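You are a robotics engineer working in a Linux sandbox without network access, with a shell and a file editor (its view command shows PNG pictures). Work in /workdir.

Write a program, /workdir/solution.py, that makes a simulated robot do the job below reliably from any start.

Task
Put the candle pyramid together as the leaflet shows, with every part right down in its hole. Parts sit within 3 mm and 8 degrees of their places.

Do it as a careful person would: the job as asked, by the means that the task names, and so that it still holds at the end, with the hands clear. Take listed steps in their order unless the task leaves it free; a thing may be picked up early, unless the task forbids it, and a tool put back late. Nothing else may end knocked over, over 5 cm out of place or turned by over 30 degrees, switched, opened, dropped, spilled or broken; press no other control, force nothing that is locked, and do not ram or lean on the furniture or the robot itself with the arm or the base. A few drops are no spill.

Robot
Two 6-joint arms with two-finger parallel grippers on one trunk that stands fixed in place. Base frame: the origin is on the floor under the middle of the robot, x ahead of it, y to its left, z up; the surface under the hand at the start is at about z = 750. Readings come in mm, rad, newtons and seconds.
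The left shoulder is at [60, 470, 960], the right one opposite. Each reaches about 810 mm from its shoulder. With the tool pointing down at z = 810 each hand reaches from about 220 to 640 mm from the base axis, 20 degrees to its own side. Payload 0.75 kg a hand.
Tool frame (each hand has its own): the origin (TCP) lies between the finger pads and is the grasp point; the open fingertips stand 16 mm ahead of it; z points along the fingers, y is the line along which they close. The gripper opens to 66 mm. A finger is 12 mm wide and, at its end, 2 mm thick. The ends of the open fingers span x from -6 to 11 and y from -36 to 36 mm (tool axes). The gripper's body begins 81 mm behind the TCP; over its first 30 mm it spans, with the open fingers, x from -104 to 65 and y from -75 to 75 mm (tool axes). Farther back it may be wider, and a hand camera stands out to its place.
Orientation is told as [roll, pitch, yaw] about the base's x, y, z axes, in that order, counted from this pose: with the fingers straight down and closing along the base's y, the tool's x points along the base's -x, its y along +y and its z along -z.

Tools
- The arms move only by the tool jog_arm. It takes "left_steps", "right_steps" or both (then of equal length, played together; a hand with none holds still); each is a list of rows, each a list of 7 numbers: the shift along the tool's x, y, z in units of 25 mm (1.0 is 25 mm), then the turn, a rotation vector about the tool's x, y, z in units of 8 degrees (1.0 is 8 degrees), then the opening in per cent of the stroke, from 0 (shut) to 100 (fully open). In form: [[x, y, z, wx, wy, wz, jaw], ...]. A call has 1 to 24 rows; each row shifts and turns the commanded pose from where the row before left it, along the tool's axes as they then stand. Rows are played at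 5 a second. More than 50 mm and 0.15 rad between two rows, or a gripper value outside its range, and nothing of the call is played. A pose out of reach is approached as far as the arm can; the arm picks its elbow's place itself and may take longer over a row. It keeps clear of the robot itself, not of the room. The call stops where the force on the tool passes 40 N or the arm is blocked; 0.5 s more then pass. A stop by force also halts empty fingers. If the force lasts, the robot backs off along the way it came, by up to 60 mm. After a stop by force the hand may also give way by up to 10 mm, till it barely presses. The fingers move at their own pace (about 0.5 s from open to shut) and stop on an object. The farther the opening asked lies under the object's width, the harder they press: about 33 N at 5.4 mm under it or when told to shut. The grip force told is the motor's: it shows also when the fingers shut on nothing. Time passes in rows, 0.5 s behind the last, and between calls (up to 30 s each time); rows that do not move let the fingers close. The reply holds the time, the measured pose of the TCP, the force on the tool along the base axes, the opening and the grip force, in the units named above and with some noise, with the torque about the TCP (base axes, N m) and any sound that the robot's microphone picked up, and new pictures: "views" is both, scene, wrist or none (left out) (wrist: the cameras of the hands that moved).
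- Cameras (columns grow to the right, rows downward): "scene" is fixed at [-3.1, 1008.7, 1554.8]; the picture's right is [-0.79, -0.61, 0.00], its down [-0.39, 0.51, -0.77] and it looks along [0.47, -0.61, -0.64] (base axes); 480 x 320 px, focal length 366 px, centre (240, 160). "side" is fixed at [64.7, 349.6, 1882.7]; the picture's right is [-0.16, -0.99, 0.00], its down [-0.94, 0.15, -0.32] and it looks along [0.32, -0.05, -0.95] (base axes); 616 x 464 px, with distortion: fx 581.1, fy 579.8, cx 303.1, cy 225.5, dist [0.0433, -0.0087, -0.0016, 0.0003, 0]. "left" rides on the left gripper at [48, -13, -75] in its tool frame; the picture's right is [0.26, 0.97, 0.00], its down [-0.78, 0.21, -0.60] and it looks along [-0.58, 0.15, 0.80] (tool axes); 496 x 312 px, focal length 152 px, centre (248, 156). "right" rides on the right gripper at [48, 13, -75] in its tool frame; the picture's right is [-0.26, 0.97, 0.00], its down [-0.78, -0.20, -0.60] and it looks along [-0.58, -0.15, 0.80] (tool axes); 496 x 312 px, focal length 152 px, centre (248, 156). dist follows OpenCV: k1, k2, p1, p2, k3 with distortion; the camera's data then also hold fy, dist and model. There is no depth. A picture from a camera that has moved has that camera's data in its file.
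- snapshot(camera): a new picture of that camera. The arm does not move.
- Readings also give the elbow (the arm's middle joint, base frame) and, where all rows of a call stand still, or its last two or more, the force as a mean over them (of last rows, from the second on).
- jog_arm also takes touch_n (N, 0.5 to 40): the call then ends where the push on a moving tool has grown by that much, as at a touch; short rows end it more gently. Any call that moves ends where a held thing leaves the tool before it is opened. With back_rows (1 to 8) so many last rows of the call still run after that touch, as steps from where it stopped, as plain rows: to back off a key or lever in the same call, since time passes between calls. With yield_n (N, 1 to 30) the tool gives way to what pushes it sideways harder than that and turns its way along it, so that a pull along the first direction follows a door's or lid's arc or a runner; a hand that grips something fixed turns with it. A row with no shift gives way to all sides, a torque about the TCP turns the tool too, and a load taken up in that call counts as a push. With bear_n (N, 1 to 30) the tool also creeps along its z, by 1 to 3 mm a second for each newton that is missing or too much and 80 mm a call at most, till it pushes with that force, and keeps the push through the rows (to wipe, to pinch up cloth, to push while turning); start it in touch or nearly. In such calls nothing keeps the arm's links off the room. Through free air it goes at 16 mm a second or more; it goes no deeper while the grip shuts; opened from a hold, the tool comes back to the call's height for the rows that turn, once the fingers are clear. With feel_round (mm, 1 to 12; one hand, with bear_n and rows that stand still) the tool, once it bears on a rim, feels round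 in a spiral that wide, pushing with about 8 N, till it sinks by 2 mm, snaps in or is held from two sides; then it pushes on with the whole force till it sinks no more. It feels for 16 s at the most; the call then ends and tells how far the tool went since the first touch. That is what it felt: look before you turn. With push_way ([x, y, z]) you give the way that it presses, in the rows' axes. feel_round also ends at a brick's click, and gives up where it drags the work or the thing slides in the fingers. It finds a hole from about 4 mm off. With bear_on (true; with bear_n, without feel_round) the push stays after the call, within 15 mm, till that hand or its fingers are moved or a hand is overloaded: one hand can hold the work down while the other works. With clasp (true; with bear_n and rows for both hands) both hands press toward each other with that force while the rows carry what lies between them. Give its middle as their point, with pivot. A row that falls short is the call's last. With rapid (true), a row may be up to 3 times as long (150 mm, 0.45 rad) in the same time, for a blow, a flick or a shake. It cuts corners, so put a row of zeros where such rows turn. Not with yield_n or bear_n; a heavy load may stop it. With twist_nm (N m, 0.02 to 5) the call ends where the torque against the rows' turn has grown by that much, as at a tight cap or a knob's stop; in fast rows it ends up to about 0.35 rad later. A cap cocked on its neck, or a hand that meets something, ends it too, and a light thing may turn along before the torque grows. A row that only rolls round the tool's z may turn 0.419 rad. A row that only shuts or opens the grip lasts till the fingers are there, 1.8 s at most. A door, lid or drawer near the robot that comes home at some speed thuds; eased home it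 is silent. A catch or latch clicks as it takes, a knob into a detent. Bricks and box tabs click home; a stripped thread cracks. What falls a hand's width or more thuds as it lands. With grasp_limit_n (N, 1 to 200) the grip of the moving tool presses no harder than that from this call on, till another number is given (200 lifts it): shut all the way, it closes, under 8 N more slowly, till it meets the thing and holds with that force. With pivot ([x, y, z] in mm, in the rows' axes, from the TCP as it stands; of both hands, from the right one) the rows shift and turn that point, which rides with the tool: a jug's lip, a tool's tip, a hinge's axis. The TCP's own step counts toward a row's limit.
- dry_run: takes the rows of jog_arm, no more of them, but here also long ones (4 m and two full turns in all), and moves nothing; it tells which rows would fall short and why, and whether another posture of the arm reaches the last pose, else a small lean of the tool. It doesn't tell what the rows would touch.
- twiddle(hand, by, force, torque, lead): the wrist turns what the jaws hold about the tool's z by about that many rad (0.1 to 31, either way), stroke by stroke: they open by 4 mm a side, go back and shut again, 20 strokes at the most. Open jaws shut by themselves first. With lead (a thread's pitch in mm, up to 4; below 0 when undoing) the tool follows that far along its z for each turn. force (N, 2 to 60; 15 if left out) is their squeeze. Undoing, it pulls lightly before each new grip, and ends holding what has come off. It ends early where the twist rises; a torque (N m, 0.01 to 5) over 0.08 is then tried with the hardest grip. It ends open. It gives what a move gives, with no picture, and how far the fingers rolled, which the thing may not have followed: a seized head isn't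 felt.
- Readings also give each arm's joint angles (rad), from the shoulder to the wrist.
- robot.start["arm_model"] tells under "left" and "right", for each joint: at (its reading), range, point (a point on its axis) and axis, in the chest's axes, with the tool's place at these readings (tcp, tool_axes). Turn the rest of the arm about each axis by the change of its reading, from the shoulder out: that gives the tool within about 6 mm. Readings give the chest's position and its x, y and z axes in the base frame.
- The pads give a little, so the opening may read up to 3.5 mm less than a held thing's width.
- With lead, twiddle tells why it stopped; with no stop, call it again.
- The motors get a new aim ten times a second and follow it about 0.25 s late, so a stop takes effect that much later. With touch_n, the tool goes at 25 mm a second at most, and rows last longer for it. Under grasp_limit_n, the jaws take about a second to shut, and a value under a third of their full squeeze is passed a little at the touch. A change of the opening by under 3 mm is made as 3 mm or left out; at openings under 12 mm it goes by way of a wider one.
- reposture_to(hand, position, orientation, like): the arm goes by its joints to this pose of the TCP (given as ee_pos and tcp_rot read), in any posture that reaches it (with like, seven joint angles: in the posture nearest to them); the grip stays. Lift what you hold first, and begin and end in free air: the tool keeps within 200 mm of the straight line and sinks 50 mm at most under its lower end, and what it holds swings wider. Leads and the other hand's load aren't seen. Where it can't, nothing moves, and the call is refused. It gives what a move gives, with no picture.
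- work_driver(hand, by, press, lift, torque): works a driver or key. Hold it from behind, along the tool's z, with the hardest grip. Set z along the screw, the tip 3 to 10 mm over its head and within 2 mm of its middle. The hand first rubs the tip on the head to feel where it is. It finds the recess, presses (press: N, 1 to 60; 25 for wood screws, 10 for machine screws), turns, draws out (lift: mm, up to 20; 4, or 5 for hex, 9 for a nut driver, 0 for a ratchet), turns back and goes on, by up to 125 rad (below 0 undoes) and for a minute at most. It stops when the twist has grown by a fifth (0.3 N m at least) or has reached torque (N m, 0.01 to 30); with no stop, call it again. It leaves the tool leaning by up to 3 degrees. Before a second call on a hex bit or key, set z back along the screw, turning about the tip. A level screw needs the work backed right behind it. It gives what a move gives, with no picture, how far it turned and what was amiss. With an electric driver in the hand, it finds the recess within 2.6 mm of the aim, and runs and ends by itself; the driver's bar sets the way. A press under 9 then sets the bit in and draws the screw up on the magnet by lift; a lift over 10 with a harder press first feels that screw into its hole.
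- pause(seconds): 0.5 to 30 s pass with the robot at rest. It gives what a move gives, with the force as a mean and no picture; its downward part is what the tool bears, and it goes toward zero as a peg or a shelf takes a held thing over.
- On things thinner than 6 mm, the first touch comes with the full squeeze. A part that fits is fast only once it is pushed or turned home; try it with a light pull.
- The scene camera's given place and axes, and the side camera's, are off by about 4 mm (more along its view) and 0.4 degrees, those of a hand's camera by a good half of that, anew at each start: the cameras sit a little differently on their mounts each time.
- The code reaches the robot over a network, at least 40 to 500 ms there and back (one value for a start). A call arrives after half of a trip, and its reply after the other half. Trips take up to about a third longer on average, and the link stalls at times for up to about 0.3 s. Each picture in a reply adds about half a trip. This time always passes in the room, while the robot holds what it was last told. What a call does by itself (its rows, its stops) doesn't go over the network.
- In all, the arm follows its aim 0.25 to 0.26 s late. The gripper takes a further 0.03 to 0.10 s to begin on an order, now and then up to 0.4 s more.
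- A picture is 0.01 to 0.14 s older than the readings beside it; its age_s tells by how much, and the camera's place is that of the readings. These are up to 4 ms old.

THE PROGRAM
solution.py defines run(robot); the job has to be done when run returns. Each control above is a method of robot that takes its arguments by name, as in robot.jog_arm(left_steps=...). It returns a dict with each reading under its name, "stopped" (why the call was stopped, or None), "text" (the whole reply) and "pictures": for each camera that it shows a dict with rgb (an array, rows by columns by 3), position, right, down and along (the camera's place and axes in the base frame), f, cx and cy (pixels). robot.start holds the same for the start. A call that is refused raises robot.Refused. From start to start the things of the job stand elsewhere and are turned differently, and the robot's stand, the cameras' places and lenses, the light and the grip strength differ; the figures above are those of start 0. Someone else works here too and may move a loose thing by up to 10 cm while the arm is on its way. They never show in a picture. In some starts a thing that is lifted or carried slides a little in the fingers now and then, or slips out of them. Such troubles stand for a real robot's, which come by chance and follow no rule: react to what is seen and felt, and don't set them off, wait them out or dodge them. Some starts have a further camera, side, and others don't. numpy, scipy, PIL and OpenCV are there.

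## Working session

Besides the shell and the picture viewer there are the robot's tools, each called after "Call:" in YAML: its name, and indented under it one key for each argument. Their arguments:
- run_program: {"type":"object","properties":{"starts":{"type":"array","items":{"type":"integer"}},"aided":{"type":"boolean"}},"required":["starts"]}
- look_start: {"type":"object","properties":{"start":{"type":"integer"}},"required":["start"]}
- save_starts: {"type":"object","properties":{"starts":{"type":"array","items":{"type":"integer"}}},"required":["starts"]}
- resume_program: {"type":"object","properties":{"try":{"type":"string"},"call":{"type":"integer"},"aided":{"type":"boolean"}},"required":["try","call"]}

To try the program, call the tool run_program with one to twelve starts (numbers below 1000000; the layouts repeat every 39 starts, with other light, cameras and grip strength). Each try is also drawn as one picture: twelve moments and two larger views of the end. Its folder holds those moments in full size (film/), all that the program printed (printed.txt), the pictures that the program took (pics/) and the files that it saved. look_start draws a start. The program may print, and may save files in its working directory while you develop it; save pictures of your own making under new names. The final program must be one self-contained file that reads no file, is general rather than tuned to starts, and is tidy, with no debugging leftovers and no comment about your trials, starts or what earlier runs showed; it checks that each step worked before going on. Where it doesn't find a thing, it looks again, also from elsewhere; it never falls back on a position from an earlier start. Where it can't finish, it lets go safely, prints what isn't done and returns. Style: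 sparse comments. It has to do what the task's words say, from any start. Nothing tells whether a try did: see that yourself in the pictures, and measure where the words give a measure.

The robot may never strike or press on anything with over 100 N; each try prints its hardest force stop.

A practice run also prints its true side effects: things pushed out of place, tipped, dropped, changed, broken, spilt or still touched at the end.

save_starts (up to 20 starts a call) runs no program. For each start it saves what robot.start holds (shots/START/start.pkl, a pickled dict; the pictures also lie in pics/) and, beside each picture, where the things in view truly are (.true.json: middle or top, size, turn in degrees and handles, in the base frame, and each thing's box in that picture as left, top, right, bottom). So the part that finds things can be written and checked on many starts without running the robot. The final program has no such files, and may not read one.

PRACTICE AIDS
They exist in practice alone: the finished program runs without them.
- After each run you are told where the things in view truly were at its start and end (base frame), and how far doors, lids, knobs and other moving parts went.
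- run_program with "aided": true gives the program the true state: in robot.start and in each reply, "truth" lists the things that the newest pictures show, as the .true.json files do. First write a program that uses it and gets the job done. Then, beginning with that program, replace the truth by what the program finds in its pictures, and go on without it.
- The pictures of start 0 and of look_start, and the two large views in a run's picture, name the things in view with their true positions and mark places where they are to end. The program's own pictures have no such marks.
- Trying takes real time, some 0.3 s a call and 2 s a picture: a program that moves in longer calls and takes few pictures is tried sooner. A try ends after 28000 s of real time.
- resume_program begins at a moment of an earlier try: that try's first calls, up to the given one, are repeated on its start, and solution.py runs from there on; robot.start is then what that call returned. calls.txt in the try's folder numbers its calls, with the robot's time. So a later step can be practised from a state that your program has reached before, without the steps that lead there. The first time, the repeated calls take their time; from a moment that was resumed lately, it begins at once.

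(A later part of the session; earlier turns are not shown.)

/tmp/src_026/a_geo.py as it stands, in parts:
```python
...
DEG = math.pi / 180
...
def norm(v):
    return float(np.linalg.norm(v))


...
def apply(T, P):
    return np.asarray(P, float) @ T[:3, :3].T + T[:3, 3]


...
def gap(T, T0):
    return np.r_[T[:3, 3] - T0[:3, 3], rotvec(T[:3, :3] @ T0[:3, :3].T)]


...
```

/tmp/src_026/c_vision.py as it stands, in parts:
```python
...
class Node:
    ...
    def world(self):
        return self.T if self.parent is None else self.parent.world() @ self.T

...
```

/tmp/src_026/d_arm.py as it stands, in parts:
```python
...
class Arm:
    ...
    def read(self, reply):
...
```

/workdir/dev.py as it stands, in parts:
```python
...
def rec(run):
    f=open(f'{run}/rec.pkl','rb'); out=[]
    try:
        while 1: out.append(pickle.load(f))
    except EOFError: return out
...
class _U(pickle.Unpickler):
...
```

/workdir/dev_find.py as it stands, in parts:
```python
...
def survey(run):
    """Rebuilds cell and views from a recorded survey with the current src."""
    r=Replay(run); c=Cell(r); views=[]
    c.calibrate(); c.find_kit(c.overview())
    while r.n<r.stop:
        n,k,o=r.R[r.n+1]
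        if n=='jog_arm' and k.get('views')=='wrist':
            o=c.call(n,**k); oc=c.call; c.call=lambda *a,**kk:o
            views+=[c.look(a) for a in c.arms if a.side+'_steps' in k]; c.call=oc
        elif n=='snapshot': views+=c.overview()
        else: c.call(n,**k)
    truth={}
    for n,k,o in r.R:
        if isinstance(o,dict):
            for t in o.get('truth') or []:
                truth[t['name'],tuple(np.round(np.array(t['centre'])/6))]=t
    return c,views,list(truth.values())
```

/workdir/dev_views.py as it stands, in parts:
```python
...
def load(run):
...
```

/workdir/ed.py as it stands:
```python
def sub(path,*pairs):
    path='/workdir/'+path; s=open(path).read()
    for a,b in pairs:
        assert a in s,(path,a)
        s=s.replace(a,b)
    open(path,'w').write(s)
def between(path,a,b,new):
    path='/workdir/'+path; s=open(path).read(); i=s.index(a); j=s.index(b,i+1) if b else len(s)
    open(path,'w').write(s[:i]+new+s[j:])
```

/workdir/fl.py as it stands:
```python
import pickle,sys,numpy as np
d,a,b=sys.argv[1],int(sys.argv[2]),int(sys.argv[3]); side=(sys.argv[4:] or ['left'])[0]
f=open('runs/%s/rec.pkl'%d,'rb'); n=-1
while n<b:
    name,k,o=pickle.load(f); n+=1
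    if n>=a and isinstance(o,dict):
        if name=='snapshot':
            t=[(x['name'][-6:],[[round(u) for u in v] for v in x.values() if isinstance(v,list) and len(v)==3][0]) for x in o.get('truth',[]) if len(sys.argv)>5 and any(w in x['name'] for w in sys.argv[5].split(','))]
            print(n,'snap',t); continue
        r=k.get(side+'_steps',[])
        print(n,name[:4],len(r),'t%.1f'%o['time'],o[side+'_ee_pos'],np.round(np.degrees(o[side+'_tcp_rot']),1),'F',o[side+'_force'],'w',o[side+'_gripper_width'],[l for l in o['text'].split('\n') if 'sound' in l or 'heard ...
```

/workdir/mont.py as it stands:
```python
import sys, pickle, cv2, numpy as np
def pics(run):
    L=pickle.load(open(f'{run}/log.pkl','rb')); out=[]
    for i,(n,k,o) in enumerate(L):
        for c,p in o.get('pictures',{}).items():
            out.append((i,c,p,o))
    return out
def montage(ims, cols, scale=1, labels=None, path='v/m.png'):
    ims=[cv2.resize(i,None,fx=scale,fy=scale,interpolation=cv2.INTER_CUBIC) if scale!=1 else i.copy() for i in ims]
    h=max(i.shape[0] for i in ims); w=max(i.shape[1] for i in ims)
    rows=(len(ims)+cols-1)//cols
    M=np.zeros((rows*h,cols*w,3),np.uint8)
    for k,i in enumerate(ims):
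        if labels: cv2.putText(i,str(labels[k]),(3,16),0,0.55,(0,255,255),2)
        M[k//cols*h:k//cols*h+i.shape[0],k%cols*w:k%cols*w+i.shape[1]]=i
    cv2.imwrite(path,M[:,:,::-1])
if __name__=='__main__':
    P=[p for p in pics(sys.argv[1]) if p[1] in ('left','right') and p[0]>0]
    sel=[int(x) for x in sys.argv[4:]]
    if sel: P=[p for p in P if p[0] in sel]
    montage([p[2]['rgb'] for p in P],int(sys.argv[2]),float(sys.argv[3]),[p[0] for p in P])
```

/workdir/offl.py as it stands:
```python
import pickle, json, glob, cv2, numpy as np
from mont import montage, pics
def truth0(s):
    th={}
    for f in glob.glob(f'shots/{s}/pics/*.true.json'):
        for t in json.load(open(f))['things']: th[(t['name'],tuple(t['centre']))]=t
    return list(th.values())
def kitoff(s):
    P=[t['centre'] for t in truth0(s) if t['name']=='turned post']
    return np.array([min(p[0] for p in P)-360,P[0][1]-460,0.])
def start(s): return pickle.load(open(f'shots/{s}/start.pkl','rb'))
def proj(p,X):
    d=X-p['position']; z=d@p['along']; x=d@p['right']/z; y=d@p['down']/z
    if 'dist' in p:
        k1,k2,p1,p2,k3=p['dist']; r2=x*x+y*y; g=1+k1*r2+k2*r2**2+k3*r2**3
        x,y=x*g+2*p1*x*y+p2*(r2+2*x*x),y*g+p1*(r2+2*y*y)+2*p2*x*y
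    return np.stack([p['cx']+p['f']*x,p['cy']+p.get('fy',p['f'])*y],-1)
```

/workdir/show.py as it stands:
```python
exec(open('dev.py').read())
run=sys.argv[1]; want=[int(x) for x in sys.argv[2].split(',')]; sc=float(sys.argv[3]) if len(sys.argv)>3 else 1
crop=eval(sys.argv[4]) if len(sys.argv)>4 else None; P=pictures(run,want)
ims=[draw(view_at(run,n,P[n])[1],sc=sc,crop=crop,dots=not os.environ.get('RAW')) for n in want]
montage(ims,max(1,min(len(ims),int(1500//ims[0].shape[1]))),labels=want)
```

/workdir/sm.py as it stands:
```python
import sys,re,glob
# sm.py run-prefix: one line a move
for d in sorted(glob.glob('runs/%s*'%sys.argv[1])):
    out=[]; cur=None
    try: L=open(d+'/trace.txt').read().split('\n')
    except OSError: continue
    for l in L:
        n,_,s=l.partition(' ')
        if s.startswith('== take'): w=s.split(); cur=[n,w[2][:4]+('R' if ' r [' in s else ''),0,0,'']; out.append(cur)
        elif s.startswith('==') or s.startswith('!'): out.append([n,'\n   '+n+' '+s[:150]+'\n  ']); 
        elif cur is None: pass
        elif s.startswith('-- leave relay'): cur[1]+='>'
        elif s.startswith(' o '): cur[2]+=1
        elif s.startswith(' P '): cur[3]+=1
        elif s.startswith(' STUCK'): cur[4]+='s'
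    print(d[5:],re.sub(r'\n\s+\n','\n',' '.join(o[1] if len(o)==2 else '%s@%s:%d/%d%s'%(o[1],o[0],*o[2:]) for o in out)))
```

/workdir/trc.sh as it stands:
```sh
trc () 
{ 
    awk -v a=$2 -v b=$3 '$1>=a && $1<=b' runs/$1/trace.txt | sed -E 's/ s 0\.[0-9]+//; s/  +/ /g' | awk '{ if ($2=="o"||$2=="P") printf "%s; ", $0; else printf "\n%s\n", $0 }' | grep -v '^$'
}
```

```bash
cd /workdir && cat src/g_find.py; python fl.py 026_start54 660 675 left hub | grep snap; python fl.py 026_start54 700 712 left hub | grep snap;python fl.py 026_start54 950 966 left hub | grep snap; grep -n snapshot runs/026_start54/calls.txt | sed -n '/^81[0-9]/,/^84[0-9]/p' | head
```

```text
# ---------------------------------------------------------------- finding parts

class Evidence:
    """For each material, how much better it would explain a view's pixels than the known things do."""

    LOG = np.round(50 * np.log(np.arange(256) / 255 + 0.15)).astype(np.int8)

    def __init__(self, view):
        self.view = view
        self.v, self.u = np.mgrid[0:view.rgb.shape[0]:2, 0:view.rgb.shape[1]:2]
        self.depth, self.colour = np.full(self.u.shape, 1e4, np.float32), np.full(self.u.shape, OTHER, np.uint8)
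        self.add(view.bodies)

    def add(self, bodies):
        view, around = self.view, np.ones((3, 3), np.uint8)
        rays = view.rays(np.c_[self.u.ravel(), self.v.ravel()] + 0.5)
        depth, colour, _ = (a.reshape(self.u.shape) for a in cast([(b.shape, b.world()) for b in bodies], view.eye(), rays))
        nearer = depth < self.depth
        self.depth[nearer], self.colour[nearer] = depth[nearer], colour[nearer]
        self.free = cv2.erode(self.depth, around)
        colour, match = self.colour.repeat(2, 0).repeat(2, 1)[:len(view.rgb), :view.rgb.shape[1]], self.LOG[view.match]
        known = np.full(colour.shape, -100, np.int8)
        for c in np.unique(colour):
            near = cv2.dilate((colour == c).astype(np.uint8), around) > 0
            known[near] = np.maximum(known[near], match[c][near] if c != OTHER else -35)
        self.gain = np.clip(match - known, -50, 50)

    def at(self, P, colours):
        """Gain at these points, the weight of the view there and the way to the camera."""
        uv, depth = self.view.project(P)
        u, v = (np.clip(uv[..., k] + 0.5, 0, self.view.size[k] - 1).astype(int) for k in (0, 1))
        sight = self.view.eye() - P
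        far = np.sqrt(dot(sight, sight))
        seen = self.view.inside(uv, 0) & (depth > 20) & (far < self.free[v // 2, u // 2] + 6 + 0.03 * far)
        weight = seen * np.minimum(2 * self.view.f[0] / np.maximum(depth, 20), 1.8)
        return self.gain[colours, v, u] / 50, weight, sight / far[..., None]


LOW, PITCH = np.array([-300, -480, -10]), np.array([4, 4, 6])
VOXELS = (LOW + np.moveaxis(np.mgrid[:125, :235, :20], 0, -1) * PITCH).astype(np.float32)


class Finder:
    """Searches some views for parts that aren't known yet."""

    def __init__(self, cell, views):
        self.cell, self.views = cell, cell.dress(views)
        self.evidence = [Evidence(view) for view in views]

    def score(self, kind, poses):
        """How well poses on the kit explain the views, from about -1 to 1."""
        poses = self.cell.kit.T @ poses
        P = kind.skin @ poses[:, :3, :3].transpose(0, 2, 1) + poses[:, None, :3, 3]
        N = kind.normals @ poses[:, :3, :3].transpose(0, 2, 1)
        total = weight = 0
        for e in self.evidence:
            if e.at(P[::7, ::9], MAT)[1].any():
                gain, seen, sight = e.at(P, kind.colours)
                w = seen * np.maximum(dot(N, sight), 0)
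                total, weight = total + (w * gain).sum(1), weight + w.sum(1)
        return total / (weight + 0.08 * len(kind.skin)) + np.zeros(len(poses))

    def climb(self, kind, T, shift, turn):
        for scale in (1, 0.8, 0.6, 0.4, 0.25):
            d = RNG.normal(size=(120, 6)) * RNG.uniform(0.2, 1.2, (120, 1)) * scale
            d[0] = 0
            key = T @ pose(kind.key)
            poses = np.array([nudge(key, x) for x in d * np.r_[shift, np.radians(turn)]]) @ pose(-kind.key)
            score = self.score(kind, poses)
            T = poses[score.argmax()]
        return score.max(), T

    def volume(self, colour):
        """The views' mean gain for a material at each voxel over the kit."""
        P = apply(self.cell.kit.T, VOXELS).astype(np.float32)
        total, weight = np.zeros((2, *P.shape[:3]), np.float32)
        for k in range(P.shape[2]):
            for e in self.evidence:
                gain, seen, _ = e.at(P[:, :, k], colour)
                total[:, :, k] += gain * seen
                weight[:, :, k] += seen
        return np.pad(np.moveaxis(total / (weight + 0.7), 2, 0), ((0, 0), (40, 40), (40, 40)), constant_values=-0.3)

    def guesses(self, kind, most=8):
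        """The best poses among all that the part may rest in."""
        volume, points = self.volume(kind.colour), kind.skin[kind.colours == kind.colour][:40] - kind.key
        nx, ny = VOXELS.shape[:2]
        best, which, poses = np.full((nx, ny), -np.inf), np.zeros((nx, ny), int), []
        for R, level in itertools.product(kind.rests, (-7, 0, BOARD_TOP)):
            height = level - ((kind.points - kind.key) @ R[2]).min()
            for turn in range(0, 360 // (kind.folds or (1 if R[2, 2] < 0.99 else 360)), 12):
                Q = rot(Z * turn * DEG) @ R
                cells = np.rint((points @ Q.T + (height - LOW[2]) * Z) / PITCH).astype(int) + (40, 40, 0)
                heat = sum(volume[k, i:i + nx, j:j + ny] for i, j, k in cells if 0 <= k < len(volume)) / len(cells)
                which[heat > best], best = len(poses), np.maximum(best, heat)
                poses.append(pose(height * Z - Q @ kind.key, Q))
        peaks = np.argwhere((best == cv2.dilate(best, np.ones((9, 9)))) & (best > 0))
        peaks = sorted(map(tuple, peaks), key=lambda p: -best[p])[:most]
        return [shifted(poses[which[p]], VOXELS[p][0] * (1, 1, 0)) for p in peaks]

    def confirm(self, kind, T, cov):
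        """Fits a guess to the edges; gives the part and how well the views bear it out."""
        part = Part(kind, self.cell.kit.T @ T, cov, self.cell.kit)
        for view in self.views:
            view.bodies.append(part.node)
        views = nearest_views(self.views, part, 4)
        prior = about(cov, T[:3, :3] @ kind.key)
        part.cov = fit(views, [part.node], {part.node: (T, prior)}, ROUGH[2:] + FINE[:3])[part.node]
        edges, count = support(views, [part.node])
        for view in self.views:
            view.bodies.remove(part.node)
        colour = self.score(kind, part.node.T[None])[0]
        clash = any(p.kind.shape.distance(apply(inv(p.world()) @ part.world(), kind.points)).min() < -4
                    for p in self.cell.parts)
        return part, 0 if clash or count < 15 or colour < 0.0 else edges + 0.5 * colour

    def accept(self, part):
        self.cell.parts.append(part)
        self.cell.dress(self.views)
        for e in self.evidence:
            e.add([part.node])

    def missing(self, kind):
        return kind.count - sum(part.kind is kind for part in self.cell.parts)

    def search(self):
        for kind in KINDS:
            for T, _ in kind.holders if kind not in (FIR, SNOWMAN) else ():
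                if self.missing(kind) and self.score(kind, T[None])[0] > -0.1:
                    part, quality = self.confirm(kind, T, spread(1.5, 1.5))
                    if quality > 0.75:
                        self.accept(part)
        for least in (0.95, 0.68):
            for kind in KINDS:
                guesses = self.guesses(kind) + [T for T, _ in kind.holders] if self.missing(kind) else []
                while self.missing(kind):
                    climbed = sorted((self.climb(kind, T, (4, 4, 4), (7, 7, 7)) for T in guesses
                                      if self.score(kind, T[None])[0] > 0), key=lambda c: -c[0])
                    tried = [self.confirm(kind, U, spread(4, 7)) for score, T in climbed[:4] if score > 0.1
                             for U in kind.look_alikes(T)]
                    part, quality = max(tried, key=lambda t: t[1], default=(None, 0))
                    if quality < least:
                        break
                    self.accept(part)


def nearest_views(views, part, most):
    """The views that show a part best."""
    rated = []
    for view in views:
        count = len(Edges(view, [part.node]).uv)
        if count > 8:
            rated.append((count * (1 if view.hand else 0.3), len(rated), view))
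    return [view for _, _, view in sorted(rated, reverse=True)[:most]]


def about(cov, point):
    """The covariance of a pose whose errors are given as shifts and turns about a point at this offset from its origin."""
    A = np.eye(6)
    A[:3, 3:] = cross(point, np.eye(3)).T
    return A @ cov @ A.T
663 snap [(' shaft', [555, 117, 829])]
667 snap [(' shaft', [555, 117, 829])]
670 snap [(' shaft', [555, 117, 829])]
673 snap [(' shaft', [555, 117, 829])]
674 snap [(' shaft', [555, 117, 829])]
675 snap [(' shaft', [555, 117, 829])]
703 snap [(' shaft', [555, 117, 829])]
706 snap [(' shaft', [555, 117, 829])]
709 snap [(' shaft', [555, 117, 829])]
710 snap [(' shaft', [555, 117, 829])]
711 snap [(' shaft', [555, 117, 829])]
951 snap [(' shaft', [563, 111, 861])]
956 snap [(' shaft', [511, 610, 819])]
959 snap [(' shaft', [510, 608, 802])]
965 snap [(' shaft', [544, 621, 785])]
812:812 1366.6 s snapshot
816:816 1376.7 s snapshot
819:819 1381.0 s snapshot
823:823 1386.3 s snapshot
832:832 1397.6 s snapshot
836:836 1403.6 s snapshot
837:837 1403.9 s snapshot
840:840 1412.2 s snapshot
```

```bash
cd /workdir && python fl.py 026_start54 1 680 left hub | grep snap | grep shaft | awk '{k=$5 $6 $7; if (k!=p) print; p=k}'; python show.py 026_start54 "673,816,823,832" 1.5 "(0,0,496,312)"
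```

```text
4 snap [(' shaft', [518, 127, 829])]
45 snap [(' shaft', [520, 127, 829])]
66 snap [(' shaft', [521, 127, 829])]
72 snap [(' shaft', [527, 127, 829])]
86 snap [(' shaft', [529, 127, 829])]
90 snap [(' shaft', [531, 127, 829])]
117 snap [(' shaft', [532, 127, 829])]
122 snap [(' shaft', [534, 126, 829])]
136 snap [(' shaft', [535, 126, 829])]
139 snap [(' shaft', [536, 126, 829])]
157 snap [(' shaft', [539, 125, 829])]
179 snap [(' shaft', [540, 125, 829])]
183 snap [(' shaft', [543, 124, 829])]
199 snap [(' shaft', [545, 123, 829])]
241 snap [(' shaft', [546, 123, 829])]
246 snap [(' shaft', [550, 121, 829])]
264 snap [(' shaft', [551, 120, 829])]
279 snap [(' shaft', [555, 118, 829])]
658 snap [(' shaft', [555, 117, 829])]
```

View /workdir/v/m.png

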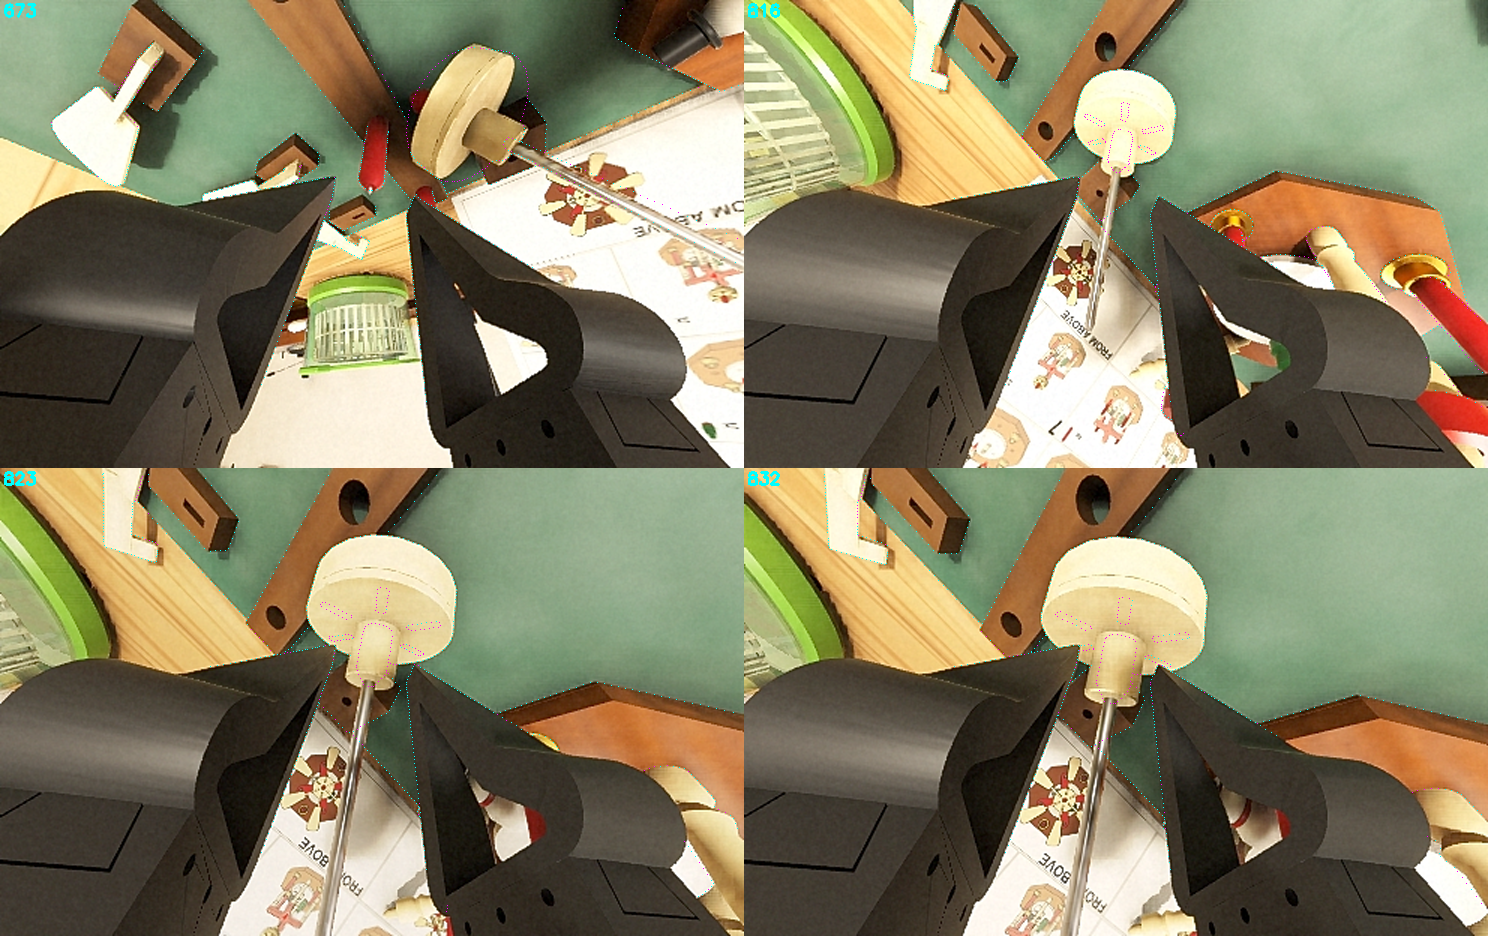

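```bash
cd /workdir && python sm.py 026_start48; python sm.py 026_start60
```

```text
026_start48 
   29 == survey 19 seated 0
   hub>@29:3/1 
   48 ! unsure look 0
   51 ! unsure look 0.82
   61 ! unsure look 0.85
   63 ! unsure look 0.82
   snow@71:2/1 fir@115:2/1 snow@150:2/1 post@186:3/2 post@241:3/1 post@285:2/2s post@324:2/1 cros@359:2/2s vaneR>@396:2/1 
   432 == drag [-47.8,21.1,0] from [574.3,238]
   452 == dragged [534.1,262.8] 2.01
   452 == drag [-55.4,17.5,0] from [534.1,262.8]
   473 == dragged [489.8,267.8] -2.58
   473 == drag [-11.1,12.5,0] from [489.8,267.8]
   494 == dragged [479.3,277.1] -1.74
   cand@494:4/1 cand@544:2/1 cand@583:2/1 cand@626:3/1 hub@678:9/4s vane@773:3/1 vane@811:34/26ssssss 
   1140 ! TROUBLE the vane does not go in in run>enter
   1145 ! put_away
   1145 ! let_go
   1145 ! TROUBLE there is no place for the vane in let_go
   1148 ! put_away
   1148 ! let_go
   1148 ! TROUBLE there is no place for the vane in let_go
   1151 ! put_away
   1151 ! let_go
   1151 ! TROUBLE there is no place for the vane in let_go
   1154 ! let_go
   1154 ! TROUBLE there is no place for the vane in let_go
   1157 ! let_go
   1157 ! TROUBLE there is no place for the vane in let_go
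   1160 ! let_go
   1160 ! TROUBLE there is no place for the vane in let_go
   1161 ! let_go
   1161 ! TROUBLE there is no place for the vane in let_go
  
026_start60 
   29 == survey 19 seated 0
   snow@29:2/1 fir@64:11/3 snow@179:0/0 
   197 ! TROUBLE the grip on the snowman is wrong in take>seize
   snow@199:0/0 
   202 ! TROUBLE the snowman is not where it was in take>seize>reach>review>track_loose
   204 ! forget snowman
   226 == survey 19 seated 2
   snow@226:2/2s post@268:4/1 post@324:5/1 post@387:2/1 post@434:2/1 cros@467:2/1 
   509 == drag [-47.8,21.1,0] from [571,135.2]
   528 == dragged [530.7,160.8] 2.68
   528 == drag [-55.3,16.7,0] from [530.7,160.8]
   550 == dragged [487.7,168.2] -1.65
   cand@550:5/1 candR@611:2/1 cand@653:2/1 cand@689:3/1 hub@735:12/5 vane@862:2/1 vane@898:2/1 vane@930:5/3 vaneR>@981:2/1 vane>@1025:31/14s 
   1331 ! TROUBLE the vane does not go in in run>enter
   1336 ! put_away
   1353 ! TROUBLE the vane is not where it was in seated
   1358 ! TROUBLE the vane is not where it was in seated
   1360 ! forget vane
   1397 == survey 19 seated 16
   vane@1397:2/1 vaneR>@1430:2/2 vane>@1467:27/13 
   1676 ! TROUBLE the vane does not go in in run>enter
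   1681 ! put_away
   vane@1702:19/12s vaneR>@1866:3/2 vane>@1916:24/14s 
   2109 ! TROUBLE the vane does not go in in run>enter
   2114 ! put_away
   2136 ! TROUBLE the vane is not where it was in seated
   2141 ! NOT SEATED vane [-3.4,1.6,-0.7] t 10.4 s 0.46
   vane@2141:0/0 
   2150 ! replan
   vane@2150:0/0 
   2157 ! replan
   vane@2157:2/2s 
   2209 ! NOT SEATED vane [-5,-0.3,2.6] t 3.8 s 0.8
   2209 ! TROUBLE the vane is not right down in step>advance>carry_out
  
```

```bash
cd /workdir && . ./trc.sh; trc 026_start48 773 1000 | cut -c1-900; python show.py 026_start48 "826,838,850,853" 2.4 "(110,10,410,200)"; python fl.py 026_start48 811 860 left hub,vane | grep snap | cut -c1-250
```

```text
773 seated hub shaft [-0.2,0.2,-0.1] t 0.5
773 == take vane l [-185,255,16] tilt 3 g [23,10] 0 tool 3 c 2 t 1428 wall 2657 380 base [-2.3,0.6]
791 taken w 2.8 [0.9,0,0.2,-0.4,0.6,0.1]
791 -- leave final [-22,14,185] tool 0 c 0.1
798 o [0.8,-0.4,31.6] t 0.7; 802 o [-0.4,-0.6,19.7] t 1.1; 804 o [-0.2,0.4,19.6] t 1; 806 P [0.2,-0.3,11.4] t 0.1; 
808 sunk [-0.1,-0.1,1]
811 seated vane [0.2,0,0.8] t 4.1
811 == take vane l [-95,256,16] tilt 4 g [23,10] 10 tool 6 c 2.2 t 1525 wall 2798 400 base [-2.3,0.4]
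843 taken w 2.8 [-0.6,0,-0.1,0.4,0.1,-0.1]
843 -- leave final [14,-11,185] tool 11 c 0.2
850 o [-0.2,-1.4,32.2] t 0.7; 852 o [-0.4,0.1,19.4] t 0.8; 854 P [0.1,0.3,13.1] t 0.3; 856 P [0.5,-0.1,12.3] t 0.3; 
858 STUCK [2.3,-1.4,9.9]
859 P [1.6,-0.9,10.1] t 0.9; 864 o [1.5,-0.2,18.4] t 0.3; 867 o [0.4,-0.1,18.4] t 0.5; 869 P [0.4,-0.3,13.4] t 0.3; 871 P [1.5,-1.1,10] t 0.9; 
872 STUCK [2.1,-0.6,10.3]
873 P [0.5,-0.1,10.4] t 1.7; 882 o [-0.4,-0.4,17.1] t 0.3 off [0.9,-0.3]; 884 P [0.5,-0.6,10.1] t 0.8 off [0.9,-0.3]; 
885 STUCK [0.6,-0.7,9.1]
886 P [0.5,-0.8,9.2] t 1.4 off [0.5,-0.2]; 895 o [-0.8,0,16.2] t 4.9 off [-0.9,0.3]; 901 o [0.2,0.8,17.5] t 1.3 off [-0.9,0.3]; 910 o [0.4,0.5,18.4] t 1.1 off [-0.9,0.3]; 920 o [-0.2,0.8,18.3] t 1.3 off [-0.9,0.3]; 922 P [0.2,0.9,15.2] t 1.4 off [-0.9,0.3]; 927 o [0.6,-0.2,17.3] t 0.3 off [0.3,0.9]; 930 o [0.5,-0.3,17] t 0.3 off [0.3,0.9]; 932 P [0.5,-0.6,13.9] t 0.3 off [0.3,0.9]; 936 o [0.1,0.6,17.7] t 0.3 off [-0.3,-0.9]; 940 o [0.9,-0.9,17.8] t 0.9 off [-0.3,-0.9]; 949 o [0.7,0.4,15.5] t 1.1 off [-0.3,-0.9]; 959 o [1,1.1,17.8] t 0.8 off [-0.3,-0.9]; 961 P [1.3,0.2,12.6] t 0.6 off [-0.3,-0.9]; 963 P [1.4,0.1,12.2] t 0.7 off [-0.3,-0.9]; 
964 STUCK [-1.1,0,10.6]
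965 P [1.1,-0.8,10.1] t 0.4 off [-0.2,-0.5]; 972 o [-0.3,0.3,17.8] t 0.8 off [1.9,-0.6]; 974 P [-0.6,0,12.8] t 0.8 off [1.9,-0.6]; 976 P [-0.8,0,12.1] t 0.6 off [1.9,-0.6]; 
977 STUCK [1.3,-1.4,11.1]
978 P [0.1,-0.6,11.4] t 0.9 off [0.9,-0.3]; 982 o [1,-0.9,17] t 0.9 off [-1.9,0.6]; 992 o [0.7,-0.5,17.7] t 1.7 off [-1.9,0.6]; 
811 snap [(' shaft', [476, 280, 887]), ('n vane', [419, 323, 946]), ('n vane', [393, 586, 777]), ('n vane', [284, -80, 777]), ('n vane', [369, -82, 777])]
815 snap [(' shaft', [476, 280, 887]), ('n vane', [419, 323, 946]), ('n vane', [393, 586, 777]), ('n vane', [284, -80, 777]), ('n vane', [369, -82, 777])]
818 snap [(' shaft', [476, 280, 887]), ('n vane', [419, 323, 946]), ('n vane', [393, 586, 777]), ('n vane', [284, -80, 777]), ('n vane', [369, -82, 777])]
821 snap [(' shaft', [476, 280, 887]), ('n vane', [419, 323, 946]), ('n vane', [393, 586, 777]), ('n vane', [284, -80, 777]), ('n vane', [369, -82, 777])]
831 snap [(' shaft', [476, 280, 887]), ('n vane', [419, 323, 946]), ('n vane', [393, 586, 777]), ('n vane', [284, -80, 777]), ('n vane', [369, -82, 777])]
840 snap [(' shaft', [476, 280, 887]), ('n vane', [419, 323, 946]), ('n vane', [393, 586, 777]), ('n vane', [284, -80, 777]), ('n vane', [369, -82, 777])]
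843 snap [(' shaft', [476, 280, 887]), ('n vane', [419, 323, 946]), ('n vane', [393, 586, 798]), ('n vane', [284, -80, 777]), ('n vane', [369, -82, 777])]
847 snap [(' shaft', [476, 280, 887]), ('n vane', [419, 323, 946]), ('n vane', [534, 237, 1018]), ('n vane', [284, -80, 777]), ('n vane', [369, -82, 777])]
850 snap [(' shaft', [476, 280, 887]), ('n vane', [419, 323, 946]), ('n vane', [533, 237, 982]), ('n vane', [284, -80, 777]), ('n vane', [369, -82, 777])]
852 snap [(' shaft', [476, 280, 887]), ('n vane', [419, 323, 946]), ('n vane', [532, 238, 969]), ('n vane', [284, -80, 777]), ('n vane', [369, -82, 777])]
854 snap [(' shaft', [477, 280, 887]), ('n vane', [419, 323, 946]), ('n vane', [533, 238, 962]), ('n vane', [284, -80, 777]), ('n vane', [369, -82, 777])]
856 snap [(' shaft', [477, 280, 887]), ('n vane', [419, 323, 946]), ('n vane', [533, 238, 961]), ('n vane', [284, -80, 777]), ('n vane', [369, -82, 777])]
859 snap [(' shaft', [477, 280, 887]), ('n vane', [420, 322, 947]), ('n vane', [535, 237, 957]), ('n vane', [284, -80, 777]), ('n vane', [369, -82, 777])]Traceback (most recent call last):
  File "/workdir/show.py", line 4, in <module>
    ims=[draw(view_at(run,n,P[n])[1],sc=sc,crop=crop,dots=not os.environ.get('RAW')) for n in want]
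              ~~~~~~~^^^^^^^^^^^^
  File "<string>", line 74, in view_at
ValueError: not enough values to unpack (expected 1, got 0)
```

```bash
cd /workdir && python show.py 026_start48 "850,852,854,856,859,886" 2.4 "(110,10,410,200)"; python fl.py 026_start48 848 890 left hub | grep -v snap | cut -c1-150
```

```text
848 repo 0 t1605.4 [515.4, 249.4, 1035.6] [  1.4 -10.7 -36.1] F [1.6, 0.5, -1.2] w 2.8 [] 
849 jog_ 5 t1607.4 [513.8, 250.2, 999.3] [  1.3 -10.6 -36. ] F [2.0, -1.5, 0.2] w 2.8 [] 
851 jog_ 6 t1610.4 [513.5, 251.2, 986.5] [  1.7 -10.7 -36.7] F [-1.0, 0.1, -0.9] w 2.8 [] 
853 jog_ 5 t1613.2 [514.4, 251.2, 979.4] [  1.6 -10.  -36.7] F [-0.3, 0.2, 1.1] w 2.8 [] 
855 jog_ 4 t1615.8 [515.0, 250.9, 978.5] [  1.6 -10.1 -36.7] F [1.8, -1.0, 3.8] w 2.8 [] 
857 jog_ 4 t1618.4 [515.8, 250.4, 976.6] [  1.6 -10.4 -36.6] F [1.0, 1.1, 2.8] w 2.8 [] 
858 jog_ 4 t1620.1 [516.8, 249.6, 976.4] [  1.7 -10.8 -36.6] F [0.3, -1.2, 4.5] w 2.8 [] 
860 jog_ 3 t1622.6 [514.5, 251.1, 987.9] [  1.8 -11.1 -36.8] F [0.4, -1.0, 1.2] w 2.8 [] 
861 jog_ 4 t1624.3 [517.0, 250.3, 980.3] [  1.6  -9.7 -36.6] F [-2.3, 1.3, -0.8] w 2.8 [] 
862 jog_ 3 t1625.9 [517.0, 250.4, 980.5] [  1.6  -9.6 -36.6] F [-2.2, 1.7, -0.8] w 2.8 [] 
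863 jog_ 3 t1627.5 [517.2, 250.1, 980.8] [  1.6  -9.7 -36.6] F [0.4, 0.1, 0.5] w 2.8 [] 
865 jog_ 3 t1630.0 [514.8, 251.3, 980.5] [  1.6 -10.  -36.6] F [-0.5, 0.2, -0.1] w 2.8 [] 
866 jog_ 3 t1631.6 [515.8, 250.0, 980.8] [  1.5 -10.4 -36.5] F [1.5, -0.8, -0.9] w 2.8 [] 
868 jog_ 5 t1634.4 [515.7, 250.4, 975.8] [  1.5  -9.7 -36.5] F [-3.1, 0.8, 1.9] w 2.8 [] 
870 jog_ 4 t1637.0 [515.3, 250.1, 971.9] [  1.2  -9.1 -36.4] F [-2.2, 1.3, 0.5] w 2.8 [] 
872 jog_ 5 t1639.8 [515.2, 250.3, 973.3] [  2.  -11.5 -36.5] F [1.2, -0.2, 5.5] w 2.8 [] 
874 jog_ 3 t1642.1 [513.2, 251.0, 982.3] [  1.7 -10.2 -36.5] F [-2.6, 0.7, -0.9] w 2.8 [] 
875 jog_ 4 t1643.9 [518.6, 248.3, 977.5] [  1.7 -10.6 -36.1] F [0.6, -1.2, 0.4] w 2.8 [] 
876 jog_ 3 t1645.4 [516.2, 249.5, 977.1] [  1.5  -9.9 -36. ] F [-1.6, 0.4, 0.5] w 2.8 [] 
877 jog_ 3 t1646.9 [518.2, 248.6, 977.6] [  1.7 -10.5 -36.1] F [1.7, -1.6, 0.9] w 2.8 [] 
878 jog_ 3 t1648.5 [515.9, 249.7, 977.1] [  1.5  -9.7 -36. ] F [-1.6, 0.5, -1.3] w 2.8 [] 
879 jog_ 3 t1650.0 [517.9, 248.7, 977.4] [  1.6 -10.3 -36.1] F [2.0, -0.1, 0.4] w 2.8 [] 
880 jog_ 3 t1651.7 [517.6, 248.8, 977.2] [  1.6 -10.3 -36.1] F [1.0, 0.2, -0.4] w 2.8 [] 
881 jog_ 3 t1653.2 [516.8, 249.0, 975.8] [  1.6 -10.2 -36.1] F [0.4, 0.1, 0.9] w 2.8 [] 
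883 jog_ 5 t1656.0 [516.3, 249.9, 968.4] [  1.5  -9.1 -36. ] F [-0.5, 0.6, -0.5] w 2.8 [] 
885 jog_ 4 t1658.6 [516.3, 250.0, 968.6] [  1.9 -11.4 -35.8] F [0.7, 0.1, 1.8] w 2.8 [] 
887 jog_ 3 t1661.1 [515.8, 249.8, 976.2] [  1.6 -10.2 -35.8] F [-1.5, 0.3, -1.3] w 2.8 [] 
888 jog_ 4 t1662.8 [514.8, 251.0, 970.4] [  1.7 -10.6 -35. ] F [0.2, 0.5, -1.2] w 2.8 [] 
889 jog_ 3 t1664.3 [517.9, 250.5, 975.4] [  2.1 -11.2 -35.2] F [0.7, -0.7, 1.2] w 2.8 [] 
890 jog_ 3 t1665.8 [515.0, 251.9, 973.4] [  2.1 -10.7 -35.2] F [-0.2, 0.6, -0.4] w 2.8 [] 
```

View /workdir/v/m.png

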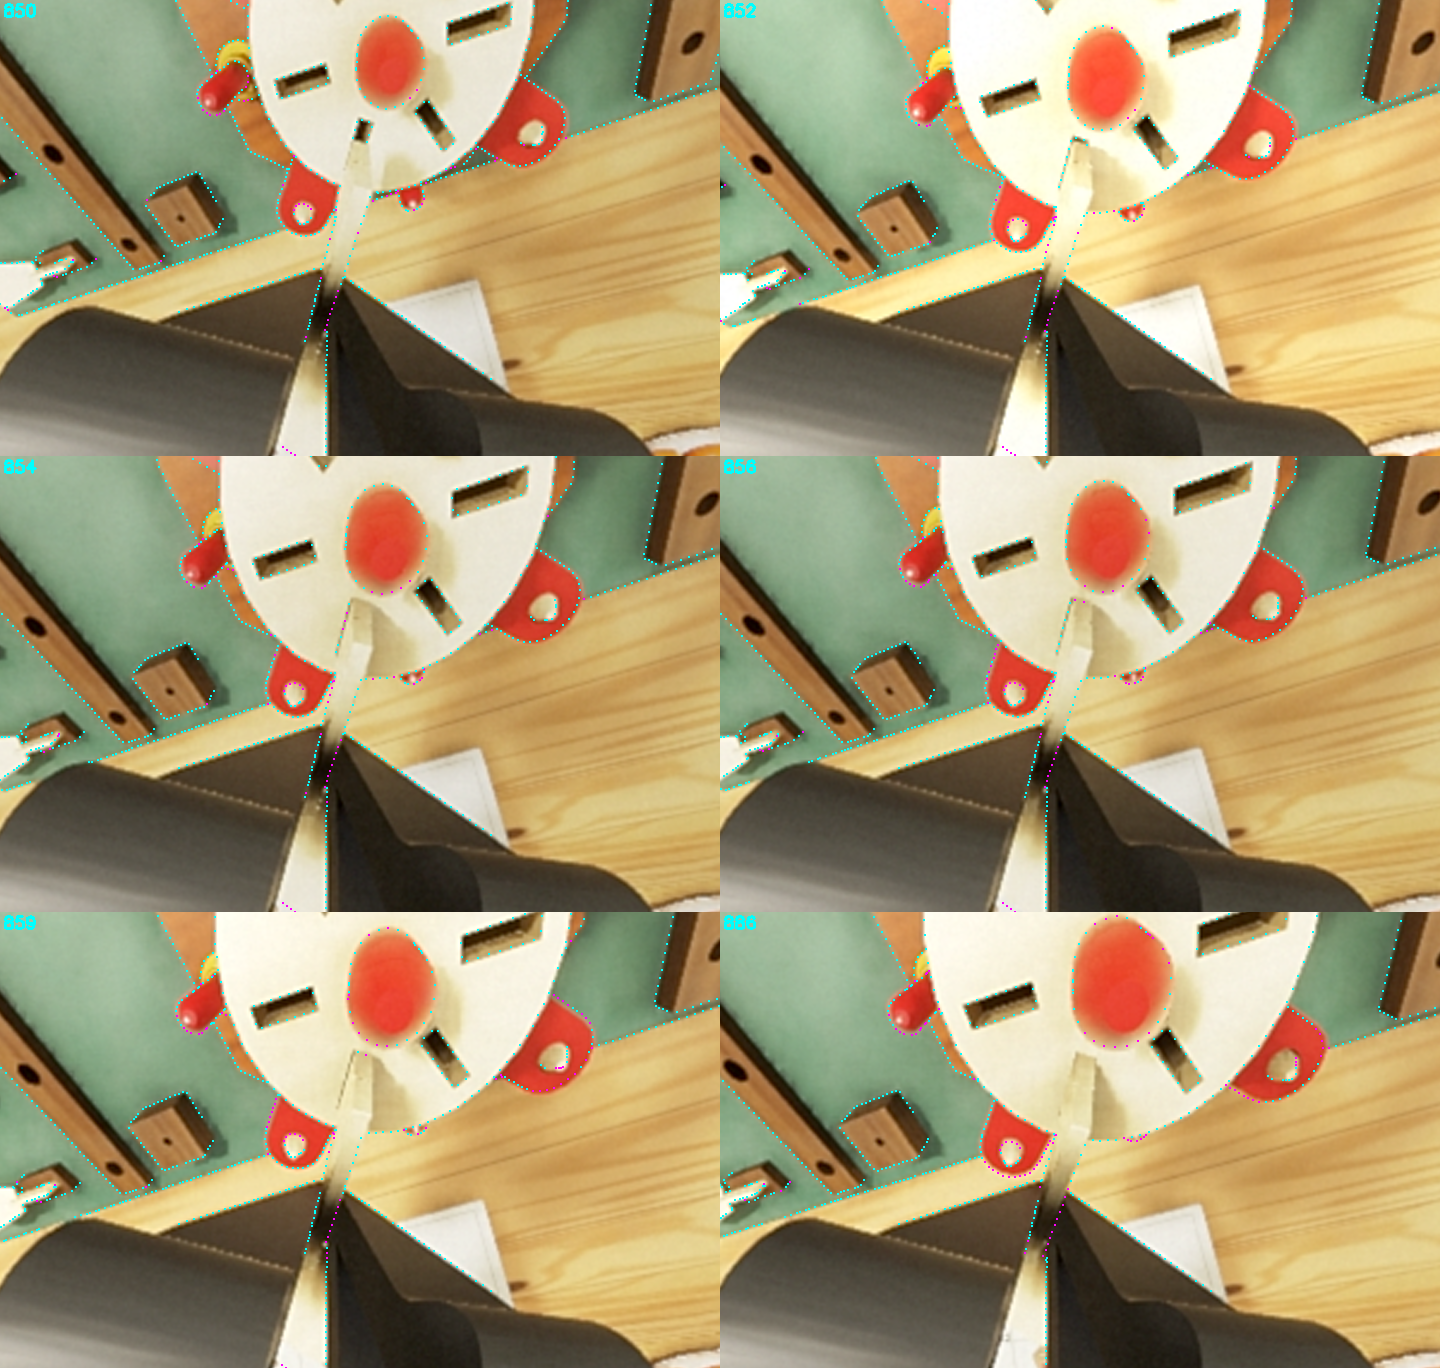

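```bash
cd /workdir && cat > t60.py <<'E'
exec(open('dev.py').read())
run=sys.argv[1]; a,b=int(sys.argv[2]),int(sys.argv[3])
f=open('runs/%s/rec.pkl'%run,'rb')
import io
S={}
g=open('runs/%s/states.pkl'%run,'rb')
while 1:
    try: n,st,bb=pickle.load(g)
    except EOFError: break
    if a<=n<=b and not st: S[n]=bb
for n in range(b+1):
    name,k,o=pickle.load(f)
    if n>=a and name=='snapshot' and n in S:
        j=_U(io.BytesIO(S[n])).load(); c=j.cell
        held=[p for p in c.parts if p.arm]
        if not held: continue
        p=held[0]; T=p.node.world()
        P=apply(T,p.kind.points); mid=(P.min(0)+P.max(0))/2
        tr=[t for t in o['truth'] if p.kind.name in str(t.get('name',''))]
        if n==min(S): print(tr[:1])
        if tr:
            t=min(tr,key=lambda t:norm(np.array(t.get('middle',t.get('top')))-mid))
            print(n,{k:v for k,v in t.items() if k not in('name','box')},'est',mid,apply(T,p.kind.shape.middle),'yaw %.1f'%(math.atan2(T[1,0],T[0,0])/DEG),'pitch %.1f'%(-math.asin(T[2,0])/DEG), 'inhand',gap(p.node.T,globals().setdefault('T0',p.node.T))*(1,1,1,57,57,57))
E
python t60.py 026_start48 843 900 | cut -c1-330
```

```text
[{'name': 'wooden vane', 'centre': [419.0, 323.0, 946.0], 'size': [112.0, 40.0, 33.0], 'yaw': 143.0, 'tilt': 4, 'foot_top_z': [925.0, 966.0]}]Traceback (most recent call last):
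  File "/workdir/t60.py", line 22, in <module>
    t=min(tr,key=lambda t:norm(np.array(t.get('middle',t.get('top')))-mid))
  File "/workdir/t60.py", line 22, in <lambda>
    t=min(tr,key=lambda t:norm(np.array(t.get('middle',t.get('top')))-mid))
                               ~~~~~~~~~~~~~~~~~~~~~~~~~~~~~~~~~~~~~~^~~~
TypeError: unsupported operand type(s) for -: 'NoneType' and 'float'
```

```bash
cd /workdir && python - <<'E'
from ed import sub
sub('t60.py',("np.array(t.get('middle',t.get('top')))","np.array(t['centre'])"),("{k:v for k,v in t.items() if k not in('name','box')},'est',mid,apply(T,p.kind.shape.middle)","'true',t['centre'],t['yaw'],t.get('tilt'),t['foot_top_z'],'est',apply(T,p.kind.shape.middle),'z',P[:,2].min().round(1),P[:,2].max().round(1)"),("if n==min(S): print(tr[:1])","pass"))
E
python t60.py 026_start48 791 806; python t60.py 026_start48 843 960 | cut -c1-330
```

```text
791 true [302.0, 589.0, 798.0] 89.0 4 [778.0, 818.0] est [302.8  586.47 801.85] z 783.6 812.1 yaw 88.6 pitch 4.1 inhand [0. 0. 0. 0. 0. 0.]
795 true [420.0, 323.0, 1019.0] 144.0 1 [1002.0, 1036.0] est [ 420.53  320.31 1022.33] z 1001.2 1033.7 yaw 143.5 pitch 0.2 inhand [-0.02 -0.    0.01 -0.13 -0.01  0.04]
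798 true [419.0, 322.0, 980.0] 144.0 0 [963.0, 997.0] est [419.84 319.61 983.88] z 963.0 994.9 yaw 143.8 pitch 0.6 inhand [-0.04  0.06 -0.01 -0.27 -0.07 -0.  ]
802 true [418.0, 322.0, 968.0] 144.0 1 [951.0, 985.0] est [419.15 320.   971.55] z 951.1 982.2 yaw 143.5 pitch 1.1 inhand [-0.    0.06  0.09 -0.06  0.01 -0.01]
804 true [419.0, 324.0, 968.0] 143.0 1 [951.0, 985.0] est [419.6  321.24 971.58] z 951.0 982.3 yaw 142.7 pitch 1.0 inhand [-0.01  0.06  0.15  0.    0.02 -0.01]
806 true [418.0, 324.0, 961.0] 143.0 1 [943.0, 978.0] est [419.62 321.26 964.16] z 942.8 975.9 yaw 142.7 pitch -0.1 inhand [ 0.01  0.05  0.18  0.09  0.02 -0.  ]
843 true [393.0, 586.0, 798.0] 88.0 3 [778.0, 818.0] est [393.12 584.31 802.55] z 783.5 812.1 yaw 87.9 pitch 3.0 inhand [0. 0. 0. 0. 0. 0.]
847 true [534.0, 237.0, 1018.0] -36.0 0 [1002.0, 1035.0] est [ 532.87  234.96 1021.64] z 999.7 1033.8 yaw -36.6 pitch -0.6 inhand [ 0.09 -0.02  0.04 -0.04 -0.06 -0.06]
850 true [533.0, 237.0, 982.0] -36.0 0 [965.0, 999.0] est [531.72 235.52 985.56] z 963.5 997.8 yaw -36.3 pitch -0.7 inhand [ 0.1  -0.05  0.05  0.07 -0.17 -0.14]
852 true [532.0, 238.0, 969.0] -37.0 0 [953.0, 986.0] est [531.07 236.72 972.66] z 950.6 985.0 yaw -36.9 pitch -0.8 inhand [ 0.08 -0.05  0.04  0.11 -0.15 -0.12]
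854 true [533.0, 238.0, 962.0] -37.0 1 [945.0, 979.0] est [532.01 236.79 965.55] z 944.1 977.4 yaw -36.8 pitch -0.2 inhand [ 0.06 -0.08  0.04  0.08 -0.22 -0.22]
856 true [533.0, 238.0, 961.0] -37.0 2 [942.0, 979.0] est [532.67 236.43 964.63] z 943.1 976.5 yaw -36.7 pitch -0.2 inhand [ 0.07 -0.09  0.02  0.08 -0.19 -0.26]
859 true [535.0, 237.0, 957.0] -37.0 6 [935.0, 979.0] est [533.35 235.68 966.15] z 944.0 978.6 yaw -36.6 pitch -0.9 inhand [ 0.87 -0.49 -3.67  0.13 -0.12 -0.23]
864 true [535.0, 238.0, 961.0] -37.0 7 [938.0, 984.0] est [533.65 236.3  970.21] z 949.0 981.7 yaw -36.8 pitch 0.2 inhand [ 0.84 -0.43 -3.72  0.19 -0.13 -0.14]
867 true [534.0, 238.0, 962.0] -37.0 6 [939.0, 984.0] est [532.42 236.31 970.69] z 948.9 982.7 yaw -36.9 pitch -0.5 inhand [ 0.82 -0.36 -3.75  0.26 -0.14  0.01]
869 true [533.0, 238.0, 956.0] -37.0 7 [933.0, 979.0] est [531.99 236.54 965.13] z 944.0 976.5 yaw -36.8 pitch 0.3 inhand [ 0.84 -0.41 -3.73  0.23 -0.13 -0.09]
871 true [532.0, 238.0, 950.0] -37.0 13 [921.0, 979.0] est [531.59 235.98 961.39] z 940.7 972.2 yaw -36.9 pitch 0.8 inhand [ 0.81 -0.32 -3.83  0.3  -0.07  0.04]
873 true [533.0, 238.0, 952.0] -36.0 11 [925.0, 979.0] est [530.48 236.85 966.85] z 944.0 980.0 yaw -37.1 pitch -1.6 inhand [ 1.49 -0.38 -7.38  0.35 -0.2   0.33]
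882 true [534.0, 238.0, 954.0] -36.0 13 [926.0, 983.0] est [532.16 235.61 969.11] z 947.6 981.0 yaw -37.0 pitch -0.3 inhand [ 1.33 -0.32 -7.42  0.33 -0.14  0.6 ]
884 true [534.0, 238.0, 947.0] -36.0 13 [918.0, 976.0] est [532.25 236.12 961.42] z 940.7 972.4 yaw -36.9 pitch 0.8 inhand [ 1.25 -0.37 -7.46  0.26 -0.03  0.5 ]
886 true [534.0, 238.0, 947.0] -36.0 11 [920.0, 975.0] est [530.46 237.21 966.14] z 943.6 979.0 yaw -36.5 pitch -1.2 inhand [  2.2   -0.87 -11.78   0.18   0.08   0.55]
895 true [535.0, 240.0, 952.0] -34.0 11 [925.0, 979.0] est [529.79 238.41 971.46] z 946.1 987.3 yaw -36.6 pitch -4.3 inhand [ 2.57 -0.35 -9.82 -1.15 -3.26  1.89]
901 true [536.0, 241.0, 951.0] -33.0 15 [920.0, 981.0] est [532.52 239.24 969.77] z 947.7 982.4 yaw -35.1 pitch -0.8 inhand [ 2.29 -0.22 -9.4  -1.33 -3.34  2.18]
910 true [535.0, 241.0, 951.0] -33.0 15 [920.0, 982.0] est [532.41 238.43 969.99] z 948.7 981.9 yaw -35.2 pitch 0.0 inhand [ 2.07 -0.12 -9.35 -1.61 -3.07  2.44]
920 true [535.0, 240.0, 951.0] -34.0 15 [920.0, 982.0] est [531.48 237.53 970.14] z 948.4 982.5 yaw -35.9 pitch -0.4 inhand [ 1.96 -0.11 -9.39 -1.75 -3.01  2.48]
922 true [536.0, 240.0, 948.0] -34.0 16 [916.0, 979.0] est [532.74 237.37 966.91] z 945.2 979.2 yaw -35.8 pitch -0.4 inhand [ 1.96 -0.15 -9.35 -1.79 -3.09  2.39]
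927 true [536.0, 239.0, 950.0] -35.0 16 [917.0, 982.0] est [533.67 237.05 968.83] z 947.4 980.6 yaw -36.3 pitch -0.1 inhand [ 1.9  -0.19 -9.18 -1.69 -3.13  2.25]
930 true [536.0, 239.0, 950.0] -35.0 16 [917.0, 982.0] est [533.53 237.03 968.63] z 947.1 980.5 yaw -36.3 pitch -0.2 inhand [ 1.84 -0.19 -8.91 -1.52 -3.27  2.19]
932 true [537.0, 239.0, 946.0] -34.0 17 [914.0, 979.0] est [534.17 236.94 966.18] z 944.7 978.0 yaw -36.1 pitch -0.1 inhand [ 1.93 -0.29 -9.47 -1.41 -3.4   2.13]
936 true [535.0, 239.0, 949.0] -34.0 18 [916.0, 982.0] est [533.04 236.3  968.9 ] z 947.8 980.3 yaw -35.2 pitch 0.3 inhand [ 1.87 -0.31 -9.22 -1.24 -3.56  2.1 ]
940 true [536.0, 237.0, 950.0] -35.0 17 [918.0, 982.0] est [533.34 234.54 969.83] z 947.9 982.2 yaw -36.3 pitch -0.6 inhand [ 1.95 -0.32 -9.33 -1.42 -3.55  2.13]
949 true [536.0, 238.0, 948.0] -34.0 16 [916.0, 980.0] est [533.01 235.21 967.58] z 945.5 980.1 yaw -36.2 pitch -0.8 inhand [ 1.9  -0.36 -9.24 -1.37 -3.59  2.03]
959 true [535.0, 237.0, 950.0] -36.0 17 [917.0, 982.0] est [532.45 234.45 969.45] z 947.8 981.6 yaw -37.5 pitch -0.3 inhand [ 1.99 -0.4  -9.28 -1.36 -3.55  1.94]
```

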